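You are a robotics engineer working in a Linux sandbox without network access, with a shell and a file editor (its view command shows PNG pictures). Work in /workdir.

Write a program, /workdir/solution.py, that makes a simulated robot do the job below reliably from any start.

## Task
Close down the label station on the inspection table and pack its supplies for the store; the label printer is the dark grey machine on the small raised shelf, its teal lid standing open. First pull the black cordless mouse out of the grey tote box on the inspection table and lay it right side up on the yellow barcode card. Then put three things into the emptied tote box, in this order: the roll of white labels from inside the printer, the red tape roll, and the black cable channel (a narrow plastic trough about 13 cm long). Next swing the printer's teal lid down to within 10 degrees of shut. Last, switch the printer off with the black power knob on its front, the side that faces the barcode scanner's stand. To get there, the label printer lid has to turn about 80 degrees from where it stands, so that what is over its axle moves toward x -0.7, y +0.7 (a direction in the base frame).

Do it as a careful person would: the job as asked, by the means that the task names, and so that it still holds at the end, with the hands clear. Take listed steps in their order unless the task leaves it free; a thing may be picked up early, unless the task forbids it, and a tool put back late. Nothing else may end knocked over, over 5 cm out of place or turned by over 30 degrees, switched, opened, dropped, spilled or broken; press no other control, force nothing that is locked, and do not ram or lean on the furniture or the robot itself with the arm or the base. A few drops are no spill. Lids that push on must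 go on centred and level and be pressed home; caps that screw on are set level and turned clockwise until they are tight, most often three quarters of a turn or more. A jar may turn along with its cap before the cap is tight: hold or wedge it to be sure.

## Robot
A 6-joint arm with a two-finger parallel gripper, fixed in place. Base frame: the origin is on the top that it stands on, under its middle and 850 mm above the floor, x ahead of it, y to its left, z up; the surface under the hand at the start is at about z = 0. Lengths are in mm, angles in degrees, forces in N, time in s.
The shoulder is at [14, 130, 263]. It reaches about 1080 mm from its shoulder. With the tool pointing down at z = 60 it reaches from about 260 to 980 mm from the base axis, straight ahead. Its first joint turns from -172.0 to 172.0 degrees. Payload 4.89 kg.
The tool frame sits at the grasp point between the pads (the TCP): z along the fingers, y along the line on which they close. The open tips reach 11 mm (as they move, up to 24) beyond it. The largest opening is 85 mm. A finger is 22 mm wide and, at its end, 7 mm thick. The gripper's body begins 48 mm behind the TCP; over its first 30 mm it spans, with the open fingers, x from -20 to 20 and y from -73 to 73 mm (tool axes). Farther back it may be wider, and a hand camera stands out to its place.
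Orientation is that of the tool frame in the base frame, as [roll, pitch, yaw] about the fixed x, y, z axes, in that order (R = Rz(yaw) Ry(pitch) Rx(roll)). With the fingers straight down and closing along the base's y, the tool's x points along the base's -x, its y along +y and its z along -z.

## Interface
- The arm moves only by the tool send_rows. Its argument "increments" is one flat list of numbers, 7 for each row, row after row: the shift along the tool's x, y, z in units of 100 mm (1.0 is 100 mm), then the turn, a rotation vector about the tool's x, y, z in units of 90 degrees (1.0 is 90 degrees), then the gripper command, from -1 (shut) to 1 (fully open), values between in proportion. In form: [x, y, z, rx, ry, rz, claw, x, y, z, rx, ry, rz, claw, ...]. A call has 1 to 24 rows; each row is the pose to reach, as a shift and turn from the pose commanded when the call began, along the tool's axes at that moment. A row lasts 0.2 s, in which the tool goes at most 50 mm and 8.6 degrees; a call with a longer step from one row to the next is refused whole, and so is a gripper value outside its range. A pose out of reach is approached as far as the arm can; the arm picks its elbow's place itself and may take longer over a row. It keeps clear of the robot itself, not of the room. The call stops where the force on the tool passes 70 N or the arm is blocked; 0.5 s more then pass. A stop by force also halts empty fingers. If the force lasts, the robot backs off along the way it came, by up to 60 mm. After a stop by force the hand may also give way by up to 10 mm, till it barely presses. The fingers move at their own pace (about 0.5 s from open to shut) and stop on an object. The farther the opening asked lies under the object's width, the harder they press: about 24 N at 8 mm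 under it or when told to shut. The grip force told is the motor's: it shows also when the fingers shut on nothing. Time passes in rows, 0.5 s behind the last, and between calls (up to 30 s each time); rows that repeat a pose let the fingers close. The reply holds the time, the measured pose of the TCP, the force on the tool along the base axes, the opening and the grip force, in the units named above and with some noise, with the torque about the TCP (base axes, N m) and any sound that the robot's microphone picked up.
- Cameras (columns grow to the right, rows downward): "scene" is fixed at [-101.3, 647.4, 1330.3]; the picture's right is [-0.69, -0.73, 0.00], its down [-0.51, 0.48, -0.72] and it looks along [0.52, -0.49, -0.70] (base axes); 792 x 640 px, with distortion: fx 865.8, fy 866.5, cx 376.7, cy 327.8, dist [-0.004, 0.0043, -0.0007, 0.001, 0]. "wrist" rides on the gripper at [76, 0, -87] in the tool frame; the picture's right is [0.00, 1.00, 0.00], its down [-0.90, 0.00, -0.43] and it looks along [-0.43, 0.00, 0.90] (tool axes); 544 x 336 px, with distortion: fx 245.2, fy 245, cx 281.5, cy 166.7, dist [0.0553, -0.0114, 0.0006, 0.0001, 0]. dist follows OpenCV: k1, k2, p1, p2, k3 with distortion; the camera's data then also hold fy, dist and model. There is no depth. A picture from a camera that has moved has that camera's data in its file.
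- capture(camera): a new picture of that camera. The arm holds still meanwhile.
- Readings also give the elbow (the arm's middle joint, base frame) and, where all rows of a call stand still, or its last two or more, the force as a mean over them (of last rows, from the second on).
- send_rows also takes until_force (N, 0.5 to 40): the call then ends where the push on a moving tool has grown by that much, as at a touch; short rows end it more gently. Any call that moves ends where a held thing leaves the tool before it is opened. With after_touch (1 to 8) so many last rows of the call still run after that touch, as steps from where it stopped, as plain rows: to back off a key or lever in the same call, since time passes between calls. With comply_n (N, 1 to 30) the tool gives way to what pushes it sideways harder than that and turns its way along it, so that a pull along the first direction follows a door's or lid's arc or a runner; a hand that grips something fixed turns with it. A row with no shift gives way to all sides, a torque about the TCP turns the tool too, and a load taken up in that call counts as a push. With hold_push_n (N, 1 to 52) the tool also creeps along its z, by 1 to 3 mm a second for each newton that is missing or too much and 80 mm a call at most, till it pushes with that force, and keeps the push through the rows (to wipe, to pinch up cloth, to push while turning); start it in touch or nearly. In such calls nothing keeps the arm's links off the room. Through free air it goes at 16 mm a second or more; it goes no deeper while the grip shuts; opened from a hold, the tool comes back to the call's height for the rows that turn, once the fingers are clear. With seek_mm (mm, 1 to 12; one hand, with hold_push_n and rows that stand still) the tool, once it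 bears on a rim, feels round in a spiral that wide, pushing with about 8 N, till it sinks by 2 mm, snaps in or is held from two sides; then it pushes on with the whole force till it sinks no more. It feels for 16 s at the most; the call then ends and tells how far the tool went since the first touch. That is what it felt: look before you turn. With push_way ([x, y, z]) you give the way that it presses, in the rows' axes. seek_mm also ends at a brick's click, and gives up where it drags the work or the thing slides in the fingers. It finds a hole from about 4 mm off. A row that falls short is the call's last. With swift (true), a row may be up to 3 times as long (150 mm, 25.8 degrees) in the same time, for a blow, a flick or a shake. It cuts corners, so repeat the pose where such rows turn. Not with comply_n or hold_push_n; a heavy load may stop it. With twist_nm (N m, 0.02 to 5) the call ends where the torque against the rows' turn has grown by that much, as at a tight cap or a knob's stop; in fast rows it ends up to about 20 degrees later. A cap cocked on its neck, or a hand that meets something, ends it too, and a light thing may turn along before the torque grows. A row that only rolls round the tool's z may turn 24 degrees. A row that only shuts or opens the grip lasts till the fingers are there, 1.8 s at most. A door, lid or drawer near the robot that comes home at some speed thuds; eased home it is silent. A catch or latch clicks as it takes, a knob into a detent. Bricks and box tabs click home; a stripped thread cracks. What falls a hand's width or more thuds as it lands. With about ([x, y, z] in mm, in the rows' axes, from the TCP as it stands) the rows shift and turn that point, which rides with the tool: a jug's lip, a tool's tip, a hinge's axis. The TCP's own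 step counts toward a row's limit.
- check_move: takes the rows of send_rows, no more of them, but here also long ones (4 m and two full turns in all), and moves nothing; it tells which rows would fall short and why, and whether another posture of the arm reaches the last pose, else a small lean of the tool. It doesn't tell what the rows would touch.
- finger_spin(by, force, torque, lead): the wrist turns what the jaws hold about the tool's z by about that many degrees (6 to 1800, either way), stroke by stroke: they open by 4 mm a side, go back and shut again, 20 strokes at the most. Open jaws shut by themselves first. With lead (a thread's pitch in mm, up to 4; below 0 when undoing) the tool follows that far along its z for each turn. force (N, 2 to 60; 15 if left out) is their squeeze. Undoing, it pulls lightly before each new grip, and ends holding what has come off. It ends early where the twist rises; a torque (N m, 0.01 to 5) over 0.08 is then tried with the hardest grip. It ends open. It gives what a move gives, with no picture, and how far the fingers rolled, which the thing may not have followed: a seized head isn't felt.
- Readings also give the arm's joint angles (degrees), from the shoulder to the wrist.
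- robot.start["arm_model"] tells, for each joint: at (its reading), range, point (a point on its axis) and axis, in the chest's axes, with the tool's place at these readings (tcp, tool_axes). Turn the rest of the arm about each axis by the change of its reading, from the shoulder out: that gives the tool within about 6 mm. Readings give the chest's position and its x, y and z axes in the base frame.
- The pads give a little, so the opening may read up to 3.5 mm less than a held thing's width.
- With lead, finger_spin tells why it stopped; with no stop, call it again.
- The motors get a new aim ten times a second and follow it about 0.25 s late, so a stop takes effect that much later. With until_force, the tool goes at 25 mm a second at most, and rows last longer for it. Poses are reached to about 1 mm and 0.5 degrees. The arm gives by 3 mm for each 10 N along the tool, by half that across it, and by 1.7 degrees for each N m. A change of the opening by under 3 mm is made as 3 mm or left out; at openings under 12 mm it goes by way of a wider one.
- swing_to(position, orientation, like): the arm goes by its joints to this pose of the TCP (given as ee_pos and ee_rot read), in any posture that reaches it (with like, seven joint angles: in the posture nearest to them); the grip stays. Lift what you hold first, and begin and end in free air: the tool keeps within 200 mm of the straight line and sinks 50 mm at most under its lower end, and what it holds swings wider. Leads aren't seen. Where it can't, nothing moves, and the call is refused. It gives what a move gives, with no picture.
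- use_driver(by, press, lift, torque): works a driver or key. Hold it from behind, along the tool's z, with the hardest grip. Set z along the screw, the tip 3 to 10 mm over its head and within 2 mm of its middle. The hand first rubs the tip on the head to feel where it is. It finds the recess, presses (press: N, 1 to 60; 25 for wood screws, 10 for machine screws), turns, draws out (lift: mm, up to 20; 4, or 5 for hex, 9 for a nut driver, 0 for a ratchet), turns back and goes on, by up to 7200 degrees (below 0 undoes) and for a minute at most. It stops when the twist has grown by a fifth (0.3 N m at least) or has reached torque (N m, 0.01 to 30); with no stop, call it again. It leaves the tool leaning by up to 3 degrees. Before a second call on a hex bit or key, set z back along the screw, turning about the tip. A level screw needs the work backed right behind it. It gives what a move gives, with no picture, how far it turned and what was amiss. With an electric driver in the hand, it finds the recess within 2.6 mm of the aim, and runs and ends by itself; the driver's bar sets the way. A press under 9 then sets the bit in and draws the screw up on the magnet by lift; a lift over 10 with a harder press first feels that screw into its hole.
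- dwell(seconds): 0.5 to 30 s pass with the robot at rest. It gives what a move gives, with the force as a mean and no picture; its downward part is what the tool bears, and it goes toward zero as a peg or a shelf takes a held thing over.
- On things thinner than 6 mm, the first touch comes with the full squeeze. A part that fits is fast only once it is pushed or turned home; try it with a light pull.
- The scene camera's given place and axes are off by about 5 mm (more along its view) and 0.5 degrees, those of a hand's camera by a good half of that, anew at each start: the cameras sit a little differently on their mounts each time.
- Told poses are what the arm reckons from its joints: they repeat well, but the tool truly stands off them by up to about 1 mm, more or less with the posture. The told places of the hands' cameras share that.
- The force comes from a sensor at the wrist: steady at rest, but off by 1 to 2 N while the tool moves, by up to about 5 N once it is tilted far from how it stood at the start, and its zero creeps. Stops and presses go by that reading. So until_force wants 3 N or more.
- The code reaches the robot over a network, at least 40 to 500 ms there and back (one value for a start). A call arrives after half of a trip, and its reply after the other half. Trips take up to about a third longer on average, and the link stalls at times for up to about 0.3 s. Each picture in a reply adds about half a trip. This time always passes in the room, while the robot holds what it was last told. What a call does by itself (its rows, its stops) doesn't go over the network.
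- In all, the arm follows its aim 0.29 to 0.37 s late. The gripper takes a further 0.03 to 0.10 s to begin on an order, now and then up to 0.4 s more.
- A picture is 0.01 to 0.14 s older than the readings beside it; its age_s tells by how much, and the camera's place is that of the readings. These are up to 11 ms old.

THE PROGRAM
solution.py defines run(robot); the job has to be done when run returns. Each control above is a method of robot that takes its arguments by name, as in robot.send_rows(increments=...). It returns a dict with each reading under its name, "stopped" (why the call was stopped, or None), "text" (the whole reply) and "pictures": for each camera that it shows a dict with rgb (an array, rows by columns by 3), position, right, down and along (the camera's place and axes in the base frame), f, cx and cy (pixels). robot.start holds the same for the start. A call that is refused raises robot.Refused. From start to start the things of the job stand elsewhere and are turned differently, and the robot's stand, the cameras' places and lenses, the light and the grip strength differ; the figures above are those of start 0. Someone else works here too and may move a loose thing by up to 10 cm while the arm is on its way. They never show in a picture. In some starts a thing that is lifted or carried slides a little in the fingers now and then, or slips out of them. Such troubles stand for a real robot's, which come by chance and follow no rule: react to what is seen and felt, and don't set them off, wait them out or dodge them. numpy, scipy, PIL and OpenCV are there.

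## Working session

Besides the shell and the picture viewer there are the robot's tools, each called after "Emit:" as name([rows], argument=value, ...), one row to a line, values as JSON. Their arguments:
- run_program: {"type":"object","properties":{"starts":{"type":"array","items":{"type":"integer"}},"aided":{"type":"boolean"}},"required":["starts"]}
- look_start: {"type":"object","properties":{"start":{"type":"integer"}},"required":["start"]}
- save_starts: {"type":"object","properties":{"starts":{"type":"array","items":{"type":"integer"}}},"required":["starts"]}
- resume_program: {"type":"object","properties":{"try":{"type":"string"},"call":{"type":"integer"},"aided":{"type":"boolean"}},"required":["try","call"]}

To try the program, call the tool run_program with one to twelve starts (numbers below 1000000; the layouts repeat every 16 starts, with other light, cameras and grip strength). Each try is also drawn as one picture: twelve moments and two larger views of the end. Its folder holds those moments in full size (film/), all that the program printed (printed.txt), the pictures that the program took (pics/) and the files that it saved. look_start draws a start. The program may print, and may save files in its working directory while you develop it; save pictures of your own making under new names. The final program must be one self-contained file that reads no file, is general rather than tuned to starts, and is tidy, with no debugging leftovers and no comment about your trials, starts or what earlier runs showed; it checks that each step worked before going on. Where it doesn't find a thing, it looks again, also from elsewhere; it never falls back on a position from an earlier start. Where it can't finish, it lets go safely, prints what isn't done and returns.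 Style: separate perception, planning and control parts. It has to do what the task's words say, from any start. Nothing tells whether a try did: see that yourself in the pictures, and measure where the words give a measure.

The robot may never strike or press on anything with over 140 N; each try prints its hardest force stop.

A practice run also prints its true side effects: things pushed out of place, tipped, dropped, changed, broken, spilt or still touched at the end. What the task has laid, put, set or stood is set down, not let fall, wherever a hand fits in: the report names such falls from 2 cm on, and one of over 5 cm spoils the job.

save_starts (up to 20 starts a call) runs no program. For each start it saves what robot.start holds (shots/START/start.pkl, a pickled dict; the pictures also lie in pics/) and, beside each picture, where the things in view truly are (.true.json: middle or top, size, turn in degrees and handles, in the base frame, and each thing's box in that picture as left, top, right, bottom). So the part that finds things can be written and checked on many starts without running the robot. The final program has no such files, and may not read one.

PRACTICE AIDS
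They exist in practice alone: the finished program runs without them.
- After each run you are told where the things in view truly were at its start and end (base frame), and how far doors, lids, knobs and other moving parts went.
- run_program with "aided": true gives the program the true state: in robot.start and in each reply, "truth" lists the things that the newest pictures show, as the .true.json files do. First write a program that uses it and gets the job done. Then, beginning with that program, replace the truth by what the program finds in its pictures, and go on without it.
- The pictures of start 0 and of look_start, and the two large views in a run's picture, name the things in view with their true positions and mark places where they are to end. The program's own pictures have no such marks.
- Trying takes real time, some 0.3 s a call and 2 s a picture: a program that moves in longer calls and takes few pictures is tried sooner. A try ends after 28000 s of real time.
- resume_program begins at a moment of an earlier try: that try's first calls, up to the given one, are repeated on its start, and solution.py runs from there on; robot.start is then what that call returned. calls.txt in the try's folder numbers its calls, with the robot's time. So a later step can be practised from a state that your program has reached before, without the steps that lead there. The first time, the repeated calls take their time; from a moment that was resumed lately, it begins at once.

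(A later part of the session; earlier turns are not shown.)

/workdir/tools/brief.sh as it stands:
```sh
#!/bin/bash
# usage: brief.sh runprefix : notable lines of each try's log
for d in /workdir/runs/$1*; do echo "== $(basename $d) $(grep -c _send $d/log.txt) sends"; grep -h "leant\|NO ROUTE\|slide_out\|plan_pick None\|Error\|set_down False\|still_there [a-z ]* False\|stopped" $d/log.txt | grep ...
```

Emit:
run_program(starts=[48,50,51,52,53,54,57,58,60,62,63,59])

```text
start 48: the program ran to its end; ended at 557 s after 170 calls; force stops 0; side effects: none; picture: runs/020_start48/film.png
truly, at the start (base frame, mm): cordless mouse middle [516.0, 21.0, 21.0], turned 135.0 degrees; route card middle [456.0, -289.0, 0.0], turned -36.0 degrees; label roll middle [902.0, 39.0, 324.0], turned -135.0 degrees; order 4107 tote box top [516.0, 21.0, 4.0], turned 135.0 degrees; tape roll middle [600.0, -198.0, 10.0], turned 146.0 degrees; cable channel middle [912.0, -146.0, 12.0], turned -59.0 degrees; label printer lid middle [927.0, 13.0, 493.0], turned to 85.0 degrees (shut 0.0, open 85.0); label printer power switch middle [738.0, 104.0, 240.0], turned to 90.0 degrees (shut 0.0, open 90.0)
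truly, at the end (base frame, mm): cordless mouse middle [456.0, -288.0, 18.0], turned 53.0 degrees; route card middle [456.0, -289.0, 0.0], turned -36.0 degrees; label roll middle [561.0, -23.0, 44.0], turned -135.0 degrees; order 4107 tote box top [516.0, 21.0, 4.0], turned 135.0 degrees; tape roll middle [448.0, 76.0, 14.0], turned 147.0 degrees; cable channel middle [457.0, 75.0, 35.0], turned 15.0 degrees; label printer lid middle [927.0, 13.0, 493.0], turned to 85.0 degrees (shut 0.0, open 85.0); label printer power switch middle [738.0, 104.0, 240.0], turned to 90.0 degrees (shut 0.0, open 90.0); label printer print button middle [727.0, 86.0, 315.0], slid to -0.0 (shut 0.0, open 5.0); tote box middle [516.0, 21.0, 50.0], turned 135.0 degrees; grey holder clamp middle [409.0, -123.0, 41.0], turned to 0.0 degrees (shut 0.0, open 90.0); harness connector middle [284.0, -16.0, 11.0], turned 62.0 degrees; barcode scanner middle [617.0, 394.0, 194.0], turned -170.0 degrees
truly, parts that move: label printer lid turns from 0 (shut) to 85 (open) degrees: 85 at the start, 85 to 85 on the way, 85 at the end; label printer power switch turns from 0 (shut) to 90 (open) degrees: 90 at the start, 90 to 90 on the way, 90 at the end; label printer print button slides from 0 (shut) to 5 (open) mm: -0 at the start, -0 to -0 on the way, -0 at the end; grey holder clamp turns from 0 (shut) to 90 (open) degrees: 0 at the start, 0 to 0 on the way, 0 at the end; blue holder clamp turns from 0 (shut) to 90 (open) degrees: 0 at the start, 0 to 0 on the way, 0 at the end; scanner trigger slides from 0 (shut) to 5 (open) mm: -0 at the start, -0 to -0 on the way, -0 at the end
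Stopped, as the cable channel was not found. Not done: put the cable channel into the tote; shut the printer's lid; switch the printer off.
[] calls 170 wall 1696 cpu 105

start 50: the program ran to its end; ended at 485 s after 154 calls; force stops 0; side effects: none; picture: runs/020_start50/film.png
truly, at the start (base frame, mm): cordless mouse middle [330.0, -250.0, 21.0], turned 90.0 degrees; route card middle [94.0, -495.0, 0.0], turned 52.0 degrees; label roll middle [615.0, -510.0, 324.0], turned -180.0 degrees; order 4107 tote box top [330.0, -250.0, 4.0], turned 90.0 degrees; tape roll middle [372.0, -472.0, 10.0], turned -94.0 degrees; cable channel middle [373.0, -653.0, 12.0], turned 93.0 degrees; label printer lid middle [615.0, -546.0, 493.0], turned to 85.0 degrees (shut 0.0, open 85.0); label printer power switch middle [545.0, -348.0, 240.0], turned to 90.0 degrees (shut 0.0, open 90.0)
truly, at the end (base frame, mm): cordless mouse middle [106.0, -497.0, 18.0], turned 97.0 degrees; route card middle [94.0, -495.0, 0.0], turned 52.0 degrees; label roll middle [331.0, -347.0, 44.0], turned -3.0 degrees; order 4107 tote box top [330.0, -250.0, 4.0], turned 90.0 degrees; tape roll middle [341.0, -172.0, 14.0], turned -93.0 degrees; cable channel middle [330.0, -263.0, 16.0], turned -30.0 degrees; label printer lid middle [615.0, -486.0, 362.0], turned to -0.0 degrees (shut 0.0, open 85.0); label printer power switch middle [545.0, -348.0, 240.0], turned to 0.0 degrees (shut 0.0, open 90.0); label printer print button middle [525.0, -353.0, 315.0], slid to -0.0 (shut 0.0, open 5.0); tote box middle [330.0, -250.0, 50.0], turned 90.0 degrees; grey holder clamp middle [152.0, -276.0, 41.0], turned to 0.0 degrees (shut 0.0, open 90.0); barcode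 scanner middle [664.0, -58.0, 194.0], turned 145.0 degrees; harness connector middle [140.0, -112.0, 11.0], turned 17.0 degrees
truly, parts that move: label printer lid turns from 0 (shut) to 85 (open) degrees: 85 at the start, -0 to 85 on the way, -0 at the end; label printer power switch turns from 0 (shut) to 90 (open) degrees: 90 at the start, -0 to 90 on the way, 0 at the end; label printer print button slides from 0 (shut) to 5 (open) mm: -0 at the start, -0 to -0 on the way, -0 at the end; grey holder clamp turns from 0 (shut) to 90 (open) degrees: 0 at the start, 0 to 0 on the way, 0 at the end; blue holder clamp turns from 0 (shut) to 90 (open) degrees: 0 at the start, 0 to 0 on the way, 0 at the end; scanner trigger slides from 0 (shut) to 5 (open) mm: -0 at the start, -0 to -0 on the way, -0 at the end
The label station is closed down.
[] calls 154 wall 1575 cpu 101

start 51: the program ran to its end; ended at 608 s after 190 calls; force stops 0; side effects: none; picture: runs/020_start51/film.png
truly, at the start (base frame, mm): cordless mouse middle [516.0, 21.0, 21.0], turned 135.0 degrees; route card middle [549.0, -290.0, 0.0], turned -112.0 degrees; label roll middle [902.0, 39.0, 324.0], turned -135.0 degrees; order 4107 tote box top [516.0, 21.0, 4.0], turned 135.0 degrees; tape roll middle [728.0, -86.0, 10.0], turned -43.0 degrees; cable channel middle [838.0, -260.0, 12.0], turned 153.0 degrees; label printer lid middle [927.0, 13.0, 493.0], turned to 85.0 degrees (shut 0.0, open 85.0); label printer power switch middle [738.0, 104.0, 240.0], turned to 90.0 degrees (shut 0.0, open 90.0)
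truly, at the end (base frame, mm): cordless mouse middle [548.0, -290.0, 18.0], turned 158.0 degrees; route card middle [549.0, -290.0, 0.0], turned -112.0 degrees; label roll middle [575.0, -39.0, 44.0], turned -134.0 degrees; order 4107 tote box top [516.0, 21.0, 4.0], turned 135.0 degrees; tape roll middle [463.0, 87.0, 14.0], turned -18.0 degrees; cable channel middle [524.0, 29.0, 16.0], turned -105.0 degrees; label printer lid middle [885.0, 56.0, 362.0], turned to -0.0 degrees (shut 0.0, open 85.0); label printer power switch middle [738.0, 104.0, 240.0], turned to -0.0 degrees (shut 0.0, open 90.0); label printer print button middle [727.0, 86.0, 315.0], slid to -0.0 (shut 0.0, open 5.0); tote box middle [516.0, 21.0, 50.0], turned 135.0 degrees; grey holder clamp middle [409.0, -123.0, 41.0], turned to 0.0 degrees (shut 0.0, open 90.0); harness connector middle [284.0, -16.0, 11.0], turned 62.0 degrees
truly, parts that move: label printer lid turns from 0 (shut) to 85 (open) degrees: 85 at the start, -0 to 85 on the way, -0 at the end; label printer power switch turns from 0 (shut) to 90 (open) degrees: 90 at the start, -0 to 90 on the way, -0 at the end; label printer print button slides from 0 (shut) to 5 (open) mm: -0 at the start, -0 to -0 on the way, -0 at the end; grey holder clamp turns from 0 (shut) to 90 (open) degrees: 0 at the start, 0 to 0 on the way, 0 at the end; blue holder clamp turns from 0 (shut) to 90 (open) degrees: 0 at the start, 0 to 0 on the way, 0 at the end; scanner trigger slides from 0 (shut) to 5 (open) mm: -0 at the start, -0 to -0 on the way, -0 at the end
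The label station is closed down.
[] calls 190 wall 1768 cpu 125

start 52: the program ran to its end; ended at 434 s after 132 calls; force stops 0; side effects: none; picture: runs/020_start52/film.png
truly, at the start (base frame, mm): cordless mouse middle [445.0, -49.0, 21.0], turned 135.0 degrees; route card middle [520.0, -351.0, 0.0], turned 24.0 degrees; label roll middle [831.0, -32.0, 324.0], turned -135.0 degrees; order 4107 tote box top [445.0, -49.0, 4.0], turned 135.0 degrees; tape roll middle [395.0, -274.0, 10.0], turned -101.0 degrees; cable channel middle [760.0, -325.0, 12.0], turned -35.0 degrees; label printer lid middle [856.0, -57.0, 493.0], turned to 85.0 degrees (shut 0.0, open 85.0); label printer power switch middle [667.0, 33.0, 240.0], turned to 90.0 degrees (shut 0.0, open 90.0)
truly, at the end (base frame, mm): cordless mouse middle [518.0, -350.0, 18.0], turned 113.0 degrees; route card middle [520.0, -351.0, 0.0], turned 24.0 degrees; label roll middle [508.0, -112.0, 44.0], turned -135.0 degrees; order 4107 tote box top [445.0, -49.0, 4.0], turned 135.0 degrees; tape roll middle [379.0, 3.0, 14.0], turned -71.0 degrees; cable channel middle [445.0, -47.0, 16.0], turned 75.0 degrees; label printer lid middle [814.0, -15.0, 362.0], turned to -0.0 degrees (shut 0.0, open 85.0); label printer power switch middle [667.0, 33.0, 240.0], turned to -0.0 degrees (shut 0.0, open 90.0); label printer print button middle [656.0, 16.0, 315.0], slid to -0.0 (shut 0.0, open 5.0); tote box middle [445.0, -49.0, 50.0], turned 135.0 degrees; grey holder clamp middle [338.0, -194.0, 41.0], turned to 0.0 degrees (shut 0.0, open 90.0); harness connector middle [214.0, -86.0, 11.0], turned 62.0 degrees
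truly, parts that move: label printer lid turns from 0 (shut) to 85 (open) degrees: 85 at the start, -0 to 85 on the way, -0 at the end; label printer power switch turns from 0 (shut) to 90 (open) degrees: 90 at the start, -0 to 90 on the way, -0 at the end; label printer print button slides from 0 (shut) to 5 (open) mm: -0 at the start, -0 to -0 on the way, -0 at the end; grey holder clamp turns from 0 (shut) to 90 (open) degrees: 0 at the start, 0 to 0 on the way, 0 at the end; scanner trigger slides from 0 (shut) to 5 (open) mm: -0 at the start, -0 to -0 on the way, -0 at the end
The label station is closed down.
[] calls 132 wall 1427 cpu 76

start 53: the program ran to its end; ended at 523 s after 163 calls; force stops 0; side effects: none; picture: runs/020_start53/film.png
truly, at the start (base frame, mm): cordless mouse middle [445.0, 21.0, 21.0], turned 135.0 degrees; route card middle [264.0, -301.0, 0.0], turned -35.0 degrees; label roll middle [831.0, 39.0, 324.0], turned -135.0 degrees; order 4107 tote box top [445.0, 21.0, 4.0], turned 135.0 degrees; tape roll middle [816.0, -191.0, 10.0], turned 170.0 degrees; cable channel middle [899.0, -379.0, 12.0], turned -61.0 degrees; label printer lid middle [856.0, 13.0, 493.0], turned to 85.0 degrees (shut 0.0, open 85.0); label printer power switch middle [667.0, 104.0, 240.0], turned to 90.0 degrees (shut 0.0, open 90.0)
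truly, at the end (base frame, mm): cordless mouse middle [267.0, -301.0, 18.0], turned 55.0 degrees; route card middle [264.0, -301.0, 0.0], turned -35.0 degrees; label roll middle [517.0, -46.0, 44.0], turned 45.0 degrees; order 4107 tote box top [445.0, 21.0, 4.0], turned 135.0 degrees; tape roll middle [392.0, 89.0, 14.0], turned -156.0 degrees; cable channel middle [452.0, 14.0, 16.0], turned -166.0 degrees; label printer lid middle [814.0, 56.0, 362.0], turned to -0.0 degrees (shut 0.0, open 85.0); label printer power switch middle [667.0, 104.0, 240.0], turned to 0.1 degrees (shut 0.0, open 90.0); label printer print button middle [656.0, 86.0, 315.0], slid to -0.0 (shut 0.0, open 5.0); tote box middle [445.0, 21.0, 50.0], turned 135.0 degrees; grey holder clamp middle [338.0, -123.0, 41.0], turned to 0.0 degrees (shut 0.0, open 90.0); barcode scanner middle [546.0, 394.0, 194.0], turned -170.0 degrees; harness connector middle [214.0, -16.0, 11.0], turned 62.0 degrees
truly, parts that move: label printer lid turns from 0 (shut) to 85 (open) degrees: 85 at the start, 0 to 85 on the way, -0 at the end; label printer power switch turns from 0 (shut) to 90 (open) degrees: 90 at the start, 0.1 to 90 on the way, 0.1 at the end; label printer print button slides from 0 (shut) to 5 (open) mm: -0 at the start, -0 to -0 on the way, -0 at the end; grey holder clamp turns from 0 (shut) to 90 (open) degrees: 0 at the start, 0 to 0 on the way, 0 at the end; blue holder clamp turns from 0 (shut) to 90 (open) degrees: 0 at the start, 0 to 0 on the way, 0 at the end; scanner trigger slides from 0 (shut) to 5 (open) mm: -0 at the start, -0 to -0 on the way, -0 at the end
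The label station is closed down.
[] calls 163 wall 1714 cpu 126

start 54: the program ran to its end; ended at 497 s after 170 calls; force stops 0; side effects: none; picture: runs/020_start54/film.png
truly, at the start (base frame, mm): cordless mouse middle [445.0, -50.0, 21.0], turned 135.0 degrees; route card middle [358.0, -287.0, 0.0], turned -136.0 degrees; label roll middle [831.0, -32.0, 324.0], turned -135.0 degrees; order 4107 tote box top [445.0, -50.0, 4.0], turned 135.0 degrees; tape roll middle [676.0, -171.0, 10.0], turned -159.0 degrees; cable channel middle [902.0, -353.0, 12.0], turned 152.0 degrees; label printer lid middle [856.0, -57.0, 493.0], turned to 85.0 degrees (shut 0.0, open 85.0)
truly, at the end (base frame, mm): cordless mouse middle [361.0, -290.0, 18.0], turned -46.0 degrees; route card middle [358.0, -287.0, 0.0], turned -135.0 degrees; label roll middle [497.0, -101.0, 44.0], turned -135.0 degrees; order 4107 tote box top [445.0, -49.0, 4.0], turned 135.0 degrees; tape roll middle [395.0, 17.0, 14.0], turned -129.0 degrees; cable channel middle [428.0, -51.0, 16.0], turned -164.0 degrees; label printer lid middle [814.0, -15.0, 362.0], turned to -0.0 degrees (shut 0.0, open 85.0); label printer power switch middle [667.0, 33.0, 240.0], turned to -0.0 degrees (shut 0.0, open 90.0); barcode scanner middle [546.0, 323.0, 194.0], turned -170.0 degrees; tote box middle [445.0, -49.0, 50.0], turned 135.0 degrees; grey holder clamp middle [338.0, -194.0, 41.0], turned to 0.0 degrees (shut 0.0, open 90.0); scanner cord middle [430.0, 356.0, 10.0]; harness connector middle [214.0, -86.0, 11.0], turned 62.0 degrees
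truly, parts that move: label printer lid turns from 0 (shut) to 85 (open) degrees: 85 at the start, -0 to 85 on the way, -0 at the end; label printer power switch turns from 0 (shut) to 90 (open) degrees: 90 at the start, -0 to 90 on the way, -0 at the end; label printer print button slides from 0 (shut) to 5 (open) mm: -0 at the start, -0 to -0 on the way, -0 at the end; grey holder clamp turns from 0 (shut) to 90 (open) degrees: 0 at the start, 0 to 0 on the way, 0 at the end; scanner trigger slides from 0 (shut) to 5 (open) mm: -0 at the start, -0 to -0 on the way, -0 at the end
The label station is closed down.
[] calls 170 wall 1629 cpu 75

start 57: the program ran to its end; ended at 411 s after 139 calls; force stops 0; side effects: none; picture: runs/020_start57/film.png
truly, at the start (base frame, mm): cordless mouse middle [330.0, -300.0, 21.0], turned 90.0 degrees; route card middle [101.0, -447.0, 0.0], turned 34.0 degrees; label roll middle [615.0, -560.0, 324.0], turned -180.0 degrees; order 4107 tote box top [330.0, -300.0, 4.0], turned 90.0 degrees; tape roll middle [222.0, -578.0, 10.0], turned 26.0 degrees; cable channel middle [286.0, -659.0, 12.0], turned -176.0 degrees; label printer lid middle [615.0, -596.0, 493.0], turned to 85.0 degrees (shut 0.0, open 85.0); label printer power switch middle [545.0, -398.0, 240.0], turned to 90.0 degrees (shut 0.0, open 90.0)
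truly, at the end (base frame, mm): cordless mouse middle [116.0, -444.0, 18.0], turned 110.0 degrees; route card middle [101.0, -447.0, 0.0], turned 34.0 degrees; label roll middle [331.0, -384.0, 44.0], turned 0.0 degrees; order 4107 tote box top [330.0, -300.0, 4.0], turned 90.0 degrees; tape roll middle [320.0, -215.0, 14.0], turned 26.0 degrees; cable channel middle [330.0, -299.0, 16.0], turned -150.0 degrees; label printer lid middle [615.0, -536.0, 362.0], turned to -0.0 degrees (shut 0.0, open 85.0); label printer power switch middle [545.0, -398.0, 240.0], turned to -0.0 degrees (shut 0.0, open 90.0); label printer print button middle [525.0, -403.0, 315.0], slid to -0.0 (shut 0.0, open 5.0); tote box middle [330.0, -300.0, 50.0], turned 90.0 degrees; grey holder clamp middle [152.0, -326.0, 41.0], turned to 0.0 degrees (shut 0.0, open 90.0); barcode scanner middle [664.0, -108.0, 194.0], turned 145.0 degrees; harness connector middle [140.0, -162.0, 11.0], turned 17.0 degrees
truly, parts that move: label printer lid turns from 0 (shut) to 85 (open) degrees: 85 at the start, -0 to 85 on the way, -0 at the end; label printer power switch turns from 0 (shut) to 90 (open) degrees: 90 at the start, 0 to 90 on the way, -0 at the end; label printer print button slides from 0 (shut) to 5 (open) mm: -0 at the start, -0 to -0 on the way, -0 at the end; grey holder clamp turns from 0 (shut) to 90 (open) degrees: 0 at the start, 0 to 0 on the way, 0 at the end; scanner trigger slides from 0 (shut) to 5 (open) mm: -0 at the start, -0 to -0 on the way, -0 at the end
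The label station is closed down.
[] calls 139 wall 1350 cpu 90

start 58: the program ran to its end; ended at 268 s after 83 calls; force stops 0; side effects: none; picture: runs/020_start58/film.png
truly, at the start (base frame, mm): cordless mouse middle [516.0, 21.0, 21.0], turned 135.0 degrees; route card middle [481.0, -279.0, 0.0], turned -3.0 degrees; label roll middle [902.0, 39.0, 324.0], turned -135.0 degrees; order 4107 tote box top [516.0, 21.0, 4.0], turned 135.0 degrees; tape roll middle [869.0, -243.0, 10.0], turned -38.0 degrees; cable channel middle [745.0, -258.0, 12.0], turned -139.0 degrees; label printer lid middle [927.0, 13.0, 493.0], turned to 85.0 degrees (shut 0.0, open 85.0); label printer power switch middle [738.0, 104.0, 240.0], turned to 90.0 degrees (shut 0.0, open 90.0)
truly, at the end (base frame, mm): cordless mouse middle [482.0, -278.0, 18.0], turned 87.0 degrees; route card middle [481.0, -279.0, 0.0], turned -3.0 degrees; label roll middle [890.0, 45.0, 338.0], turned -135.0 degrees; order 4107 tote box top [516.0, 21.0, 4.0], turned 135.0 degrees; tape roll middle [869.0, -243.0, 10.0], turned -38.0 degrees; cable channel middle [745.0, -258.0, 12.0], turned -139.0 degrees; label printer lid middle [927.0, 13.0, 493.0], turned to 85.0 degrees (shut 0.0, open 85.0); label printer power switch middle [738.0, 104.0, 240.0], turned to 90.0 degrees (shut 0.0, open 90.0); label printer print button middle [727.0, 86.0, 315.0], slid to -0.0 (shut 0.0, open 5.0); tote box middle [516.0, 21.0, 50.0], turned 135.0 degrees; grey holder clamp middle [409.0, -123.0, 41.0], turned to 0.0 degrees (shut 0.0, open 90.0); harness connector middle [284.0, -16.0, 11.0], turned 62.0 degrees; barcode scanner middle [617.0, 394.0, 194.0], turned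 -170.0 degrees
truly, parts that move: label printer lid turns from 0 (shut) to 85 (open) degrees: 85 at the start, 85 to 85 on the way, 85 at the end; label printer power switch turns from 0 (shut) to 90 (open) degrees: 90 at the start, 90 to 90 on the way, 90 at the end; label printer print button slides from 0 (shut) to 5 (open) mm: -0 at the start, -0 to -0 on the way, -0 at the end; grey holder clamp turns from 0 (shut) to 90 (open) degrees: 0 at the start, 0 to 0 on the way, 0 at the end; blue holder clamp turns from 0 (shut) to 90 (open) degrees: 0 at the start, 0 to 0 on the way, 0 at the end
Stopped, as the label roll was not found. Not done: put the label roll into the tote; put the red tape into the tote; put the cable channel into the tote; shut the printer's lid; switch the printer off.
[] calls 83 wall 958 cpu 46

start 60: the program ran to its end; ended at 462 s after 143 calls; force stops 0; side effects: none; picture: runs/020_start60/film.png
truly, at the start (base frame, mm): cordless mouse middle [445.0, -50.0, 21.0], turned 135.0 degrees; route card middle [347.0, -401.0, 0.0], turned 138.0 degrees; label roll middle [831.0, -32.0, 324.0], turned -135.0 degrees; order 4107 tote box top [445.0, -50.0, 4.0], turned 135.0 degrees; tape roll middle [648.0, -236.0, 10.0], turned -50.0 degrees; cable channel middle [825.0, -295.0, 12.0], turned -150.0 degrees; label printer lid middle [856.0, -57.0, 493.0], turned to 85.0 degrees (shut 0.0, open 85.0); label printer power switch middle [667.0, 33.0, 240.0], turned to 90.0 degrees (shut 0.0, open 90.0)
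truly, at the end (base frame, mm): cordless mouse middle [347.0, -401.0, 18.0], turned 48.0 degrees; route card middle [347.0, -401.0, 0.0], turned 138.0 degrees; label roll middle [502.0, -106.0, 44.0], turned 45.0 degrees; order 4107 tote box top [445.0, -50.0, 4.0], turned 135.0 degrees; tape roll middle [394.0, 17.0, 14.0], turned 129.0 degrees; cable channel middle [453.0, -42.0, 16.0], turned -165.0 degrees; label printer lid middle [814.0, -15.0, 362.0], turned to -0.0 degrees (shut 0.0, open 85.0); label printer power switch middle [667.0, 33.0, 240.0], turned to 90.0 degrees (shut 0.0, open 90.0); label printer print button middle [656.0, 16.0, 315.0], slid to -0.0 (shut 0.0, open 5.0); tote box middle [445.0, -50.0, 50.0], turned 135.0 degrees; barcode scanner middle [546.0, 323.0, 194.0], turned -170.0 degrees; grey holder clamp middle [338.0, -194.0, 41.0], turned to 0.0 degrees (shut 0.0, open 90.0); harness connector middle [214.0, -86.0, 11.0], turned 62.0 degrees
truly, parts that move: label printer lid turns from 0 (shut) to 85 (open) degrees: 85 at the start, -0 to 85 on the way, -0 at the end; label printer power switch turns from 0 (shut) to 90 (open) degrees: 90 at the start, 90 to 90 on the way, 90 at the end; label printer print button slides from 0 (shut) to 5 (open) mm: -0 at the start, -0 to -0 on the way, -0 at the end; grey holder clamp turns from 0 (shut) to 90 (open) degrees: 0 at the start, 0 to 0 on the way, 0 at the end; blue holder clamp turns from 0 (shut) to 90 (open) degrees: 0 at the start, 0 to 0 on the way, 0 at the end; scanner trigger slides from 0 (shut) to 5 (open) mm: -0 at the start, -0 to -0 on the way, -0 at the end
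Stopped, as the lid did not shut. Not done: shut the printer's lid; switch the printer off.
[] calls 143 wall 1576 cpu 76

start 62: the program ran to its end; ended at 428 s after 137 calls; force stops 0; side effects: none; picture: runs/020_start62/film.png
truly, at the start (base frame, mm): cordless mouse middle [445.0, 21.0, 21.0], turned 135.0 degrees; route card middle [614.0, -307.0, 0.0], turned -130.0 degrees; label roll middle [831.0, 39.0, 324.0], turned -135.0 degrees; order 4107 tote box top [445.0, 21.0, 4.0], turned 135.0 degrees; tape roll middle [724.0, -133.0, 10.0], turned 49.0 degrees; cable channel middle [848.0, -257.0, 12.0], turned 164.0 degrees; label printer lid middle [856.0, 13.0, 493.0], turned to 85.0 degrees (shut 0.0, open 85.0); label printer power switch middle [667.0, 104.0, 240.0], turned to 90.0 degrees (shut 0.0, open 90.0); label printer print button middle [656.0, 86.0, 315.0], slid to -0.0 (shut 0.0, open 5.0); barcode scanner middle [546.0, 394.0, 194.0], turned -170.0 degrees
truly, at the end (base frame, mm): cordless mouse middle [614.0, -306.0, 18.0], turned 140.0 degrees; route card middle [614.0, -307.0, 0.0], turned -130.0 degrees; label roll middle [505.0, -40.0, 43.0], turned -135.0 degrees; order 4107 tote box top [445.0, 21.0, 4.0], turned 135.0 degrees; tape roll middle [393.0, 88.0, 14.0], turned 109.0 degrees; cable channel middle [434.0, 18.0, 16.0], turned -165.0 degrees; label printer lid middle [814.0, 56.0, 362.0], turned to -0.0 degrees (shut 0.0, open 85.0); label printer power switch middle [667.0, 104.0, 240.0], turned to 0.2 degrees (shut 0.0, open 90.0); barcode scanner middle [546.0, 394.0, 194.0], turned -170.0 degrees; tote box middle [445.0, 21.0, 50.0], turned 135.0 degrees; grey holder clamp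 middle [338.0, -123.0, 41.0], turned to 0.0 degrees (shut 0.0, open 90.0); scanner cord middle [430.0, 427.0, 10.0]; harness connector middle [214.0, -16.0, 11.0], turned 62.0 degrees
truly, parts that move: label printer lid turns from 0 (shut) to 85 (open) degrees: 85 at the start, -0 to 85 on the way, -0 at the end; label printer power switch turns from 0 (shut) to 90 (open) degrees: 90 at the start, 0.2 to 90 on the way, 0.2 at the end; label printer print button slides from 0 (shut) to 5 (open) mm: -0 at the start, -0 to -0 on the way, -0 at the end; grey holder clamp turns from 0 (shut) to 90 (open) degrees: 0 at the start, 0 to 0 on the way, 0 at the end; blue holder clamp turns from 0 (shut) to 90 (open) degrees: 0 at the start, 0 to 0 on the way, 0 at the end; scanner trigger slides from 0 (shut) to 5 (open) mm: -0 at the start, -0 to -0 on the way, -0 at the end
The label station is closed down.
[] calls 137 wall 1402 cpu 80

start 63: the program ran to its end; ended at 454 s after 137 calls; force stops 0; side effects: none; picture: runs/020_start63/film.png
truly, at the start (base frame, mm): cordless mouse middle [445.0, -50.0, 21.0], turned 135.0 degrees; route card middle [402.0, -359.0, 0.0], turned 107.0 degrees; label roll middle [831.0, -32.0, 324.0], turned -135.0 degrees; order 4107 tote box top [445.0, -50.0, 4.0], turned 135.0 degrees; tape roll middle [622.0, -246.0, 10.0], turned -45.0 degrees; cable channel middle [844.0, -368.0, 12.0], turned -14.0 degrees; label printer lid middle [856.0, -57.0, 493.0], turned to 85.0 degrees (shut 0.0, open 85.0); label printer power switch middle [667.0, 33.0, 240.0], turned to 90.0 degrees (shut 0.0, open 90.0)
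truly, at the end (base frame, mm): cordless mouse middle [401.0, -359.0, 18.0], turned -163.0 degrees; route card middle [402.0, -359.0, 0.0], turned 107.0 degrees; label roll middle [505.0, -109.0, 44.0], turned -135.0 degrees; order 4107 tote box top [445.0, -50.0, 4.0], turned 135.0 degrees; tape roll middle [393.0, 18.0, 14.0], turned 15.0 degrees; cable channel middle [435.0, -52.0, 16.0], turned -165.0 degrees; label printer lid middle [814.0, -15.0, 362.0], turned to -0.0 degrees (shut 0.0, open 85.0); label printer power switch middle [667.0, 33.0, 240.0], turned to 0.1 degrees (shut 0.0, open 90.0); label printer print button middle [656.0, 16.0, 315.0], slid to -0.0 (shut 0.0, open 5.0); tote box middle [445.0, -50.0, 50.0], turned 135.0 degrees; grey holder clamp middle [338.0, -194.0, 41.0], turned to 0.0 degrees (shut 0.0, open 90.0); harness connector middle [214.0, -86.0, 11.0], turned 62.0 degrees
truly, parts that move: label printer lid turns from 0 (shut) to 85 (open) degrees: 85 at the start, -0 to 85 on the way, -0 at the end; label printer power switch turns from 0 (shut) to 90 (open) degrees: 90 at the start, 0.1 to 90 on the way, 0.1 at the end; label printer print button slides from 0 (shut) to 5 (open) mm: -0 at the start, -0 to -0 on the way, -0 at the end; grey holder clamp turns from 0 (shut) to 90 (open) degrees: 0 at the start, 0 to 0 on the way, 0 at the end; blue holder clamp turns from 0 (shut) to 90 (open) degrees: 0 at the start, 0 to 0 on the way, 0 at the end; scanner trigger slides from 0 (shut) to 5 (open) mm: -0 at the start, -0 to -0 on the way, -0 at the end
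The label station is closed down.
[] calls 137 wall 1480 cpu 104

start 59: the program ran to its end; ended at 602 s after 190 calls; force stops 0; side effects: none; picture: runs/020_start59/film.png
truly, at the start (base frame, mm): cordless mouse middle [300.0, 380.0, 21.0], turned 180.0 degrees; route card middle [342.0, 111.0, 0.0], turned -9.0 degrees; label roll middle [560.0, 665.0, 324.0], turned -90.0 degrees; order 4107 tote box top [300.0, 380.0, 4.0], turned 180.0 degrees; tape roll middle [402.0, 193.0, 10.0], turned 4.0 degrees; cable channel middle [757.0, 398.0, 12.0], turned -106.0 degrees; label printer lid middle [597.0, 665.0, 493.0], turned to 85.0 degrees (shut 0.0, open 85.0); label printer power switch middle [398.0, 595.0, 240.0], turned to 90.0 degrees (shut 0.0, open 90.0)
truly, at the end (base frame, mm): cordless mouse middle [354.0, 93.0, 18.0], turned 81.0 degrees; route card middle [342.0, 111.0, 0.0], turned -9.0 degrees; label roll middle [383.0, 380.0, 44.0], turned -90.0 degrees; order 4107 tote box top [300.0, 380.0, 4.0], turned 180.0 degrees; tape roll middle [217.0, 370.0, 14.0], turned 64.0 degrees; cable channel middle [299.0, 369.0, 16.0], turned -120.0 degrees; label printer lid middle [537.0, 665.0, 362.0], turned to -0.0 degrees (shut 0.0, open 85.0); label printer power switch middle [398.0, 595.0, 240.0], turned to -0.0 degrees (shut 0.0, open 90.0); label printer print button middle [403.0, 575.0, 315.0], slid to -0.0 (shut 0.0, open 5.0); tote box middle [300.0, 380.0, 50.0], turned 180.0 degrees; barcode scanner middle [108.0, 714.0, 194.0], turned -125.0 degrees; grey holder clamp middle [326.0, 202.0, 41.0], turned to 0.0 degrees (shut 0.0, open 90.0); harness connector middle [162.0, 190.0, 11.0], turned 107.0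 degrees
truly, parts that move: label printer lid turns from 0 (shut) to 85 (open) degrees: 85 at the start, -0 to 85 on the way, -0 at the end; label printer power switch turns from 0 (shut) to 90 (open) degrees: 90 at the start, -0 to 90 on the way, -0 at the end; label printer print button slides from 0 (shut) to 5 (open) mm: -0 at the start, -0 to -0 on the way, -0 at the end; grey holder clamp turns from 0 (shut) to 90 (open) degrees: 0 at the start, 0 to 0 on the way, 0 at the end; scanner trigger slides from 0 (shut) to 5 (open) mm: -0 at the start, -0 to -0 on the way, -0 at the end
The label station is closed down.
[] calls 190 wall 1731 cpu 132
```

```bash
cd /workdir; tools/brief.sh 020 170 6
```

```text
== 020_start48 116 sends
[54] still_there tote box False q=(0.32, np.float64(0.22), array([2.6, 0.6])) 0.0s
[60] still_there tote box False q=(0.32, np.float64(0.22), array([1.8, 0.6])) 0.0s
[64] still_there tote box False q=(0.31, np.float64(0.22), array([1.7, 0.6])) 0.0s
[70] still_there tote box False q=(0.32, np.float64(0.23), array([1.8, 0.6])) 0.0s
[102] t=363 n=24 {'uf': 8} (164.1,-127.7,34.1|-14,t11) err=6.9 F=[-0.1, 0.3, 1.2] gap=49.6 SR 24: F  0.0s
[108] plan_pick None 0.0s
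== 020_start50 114 sends
[45] still_there tote box False q=(0.4, np.float64(0.4), array([1.1, 0.2])) 0.0s
[45] set_down False 4.9s
[78] t=246 n=22 {'uf': 8} (-176.1,-284.3,91.2|177,t0) err=2.7 F=[0.3, -0.1, -2.1] gap=60.0 SR 22: F  0.0s
[137] t=444 n=4 {'uf': 15} (-54.0,-73.3,421.3|180,t19) err=12.3 F=[2.8, -1.3, 2.2] gap=0.0 SR 4: Fh  0.0s
== 020_start51 141 sends
[21] t=60 n=8  (-262.0,-286.1,162.3|90,t10) err=0.7 F=[-0.1, 0.2, -0.3] gap=10.8 SR 8: the held thing left the tool; the commanded pose is now t  0.0s
[68] still_there tote box False q=(0.42, np.float64(0.24), array([3.1, 0.2])) 0.0s
[76] still_there tote box False q=(0.44, np.float64(0.26), array([2.2, 0.1])) 0.0s
[80] still_there tote box False q=(0.41, np.float64(0.24), array([2.6, 0.1])) 0.0s
[88] still_there tote box False q=(0.41, np.float64(0.24), array([2.4, 0.3])) 0.0s
[92] still_there tote box False q=(0.42, np.float64(0.26), array([2.1, 0.1])) 0.0s
== 020_start52 101 sends
[114] t=387 n=4 {'uf': 15} (-53.1,-74.1,420.4|180,t19) err=11.4 F=[-0.1, -0.3, 1.8] gap=0.0 SR 4: Fh  0.0s
== 020_start53 122 sends
[52] still_there tote box False q=(0.45, np.float64(0.38), array([1.7, 0. ])) 0.0s
[52] set_down False 4.8s
[109] t=355 n=24  (-51.2,-270.9,271.4|-51,t16) err=115.9 F=[0.0, -0.5, 0.5] gap=0.0 SR 20: the held thing left the tool; the commanded pose is now  ['heard: thud'] 0.0s
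[147] t=486 n=4 {'uf': 15} (-53.4,-73.4,420.1|180,t19) err=11.1 F=[1.1, 0.3, 1.9] gap=0.0 SR 4: Fh  0.0s
== 020_start54 125 sends
[26] t=76 n=24 {'uf': 8} (-260.3,-284.4,36.8|-90,t10) err=9.1 F=[-0.3, 0.4, 2.0] gap=82.3 SR 23: F  0.0s
[33] plan_pick None 0.1s
[39] slide_out mouse True 0.5s
[154] t=457 n=3 {'uf': 15} (-54.0,-74.1,421.1|180,t19) err=12.1 F=[-0.4, 0.5, 1.3] gap=0.0 SR 3: Fh  0.0s
== 020_start57 105 sends
[60] still_there tote box False q=(0.44, np.float64(0.4), array([1.6, 0.1])) 0.0s
[60] set_down False 5.5s
[122] t=372 n=4 {'uf': 15} (-53.5,-73.5,420.9|180,t19) err=11.9 F=[0.8, -0.5, 2.1] gap=0.0 SR 4: Fh  0.0s
== 020_start58 57 sends
[42] t=131 n=24  (-84.5,-20.0,468.8|-0,t62) err=135.5 F=[0.9, -0.2, 0.6] gap=0.0 SR 10: the held thing left the tool; the commanded pose is now   0.0s
== 020_start59 148 sends
[42] t=118 n=24  (-54.7,-2.2,394.0|2,t54) err=30.7 F=[-1.3, -0.8, 1.3] gap=0.0 SR 16: the held thing left the tool; the commanded pose is now   0.0s
[62] still_there tote box False q=(0.42, np.float64(0.42), array([0.7, 0.1])) 0.0s
[62] set_down False 5.4s
[66] t=209 n=22  (-224.1,-253.4,271.5|-128,t15) err=84.9 F=[-0.3, 1.2, -0.7] gap=50.6 SR 7: the held thing left the tool; the commanded pose is now t ['heard: thud'] 0.0s
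[72] slide_out label roll False 0.0s
[84] t=268 n=22 {'uf': 8} (-176.2,-285.4,100.2|-180,t0) err=11.7 F=[-0.4, 0.2, -2.0] gap=60.2 SR 21: F  0.0s
== 020_start60 114 sends
[47] still_there tote box False q=(0.41, np.float64(0.38), array([0.8, 0.1])) 0.0s
[47] set_down False 5.0s
[117] t=388 n=4 {'uf': 15} (-53.4,-73.1,421.7|180,t19) err=12.7 F=[-0.4, -0.5, 1.7] gap=0.0 SR 4: Fh  0.0s
[122] t=404 n=24 {'uf': 15} (-53.7,-72.8,421.5|180,t19) err=8.0 F=[-0.3, -0.1, 0.9] gap=0.0 SR 24: F  0.0s
[128] t=421 n=4 {'uf': 15} (-53.9,-73.6,421.4|180,t19) err=12.4 F=[0.1, -0.9, 2.1] gap=0.0 SR 3: Fh  0.0s
[134] t=438 n=4 {'uf': 15} (-53.9,-73.4,421.4|-180,t19) err=12.4 F=[0.1, -1.0, 2.2] gap=0.0 SR 3: Fh  0.0s
== 020_start62 108 sends
[21] t=56 n=8  (-259.3,-283.3,132.3|-90,t10) err=30.4 F=[-0.2, -0.7, 0.0] gap=0.0 SR 6: the held thing left the tool; the commanded pose is now t  0.0s
[121] t=390 n=4 {'uf': 15} (-53.4,-73.3,420.8|180,t19) err=11.8 F=[2.0, 0.6, 2.6] gap=0.0 SR 4: Fh  0.0s
== 020_start63 106 sends
[121] t=415 n=4 {'uf': 15} (-54.0,-73.7,421.0|-180,t19) err=12.0 F=[1.2, -0.1, 1.7] gap=0.0 SR 4: Fh  0.0s
```

```bash
cd /workdir && ls && wc -l parts/* && ls tools && ls runs | tail -30
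```

```text
parts
pics
runs
shots
solution.py
start0
tools
view
   93 parts/a_geom.py
  257 parts/b_see.py
  147 parts/b_z.py
  244 parts/c_kin.py
  302 parts/d_plan.py
   91 parts/e_arm.py
   30 parts/ex1.py
   40 parts/ex2.py
   19 parts/ex3.py
   58 parts/exlib2.py
   43 parts/explore_lib.py
  587 parts/f_task.py
 1911 total
brief.sh
build.sh
dev.py
devlog.py
dry.py
ed.py
exp.sh
fake.py
kin.py
lib.py
mc.py
mont.py
pics.py
why.py
006_start32
007_start32
007_start33
008_start33
009_start33
010_start33
011_start33
012_start33
013_start39
013_start40
013_start43
013_start45
014_start43
015_start43
016_start45
017_start45
018_start45
019_start45
020_start48
020_start50
020_start51
020_start52
020_start53
020_start54
020_start57
020_start58
020_start59
020_start60
020_start62
020_start63
```

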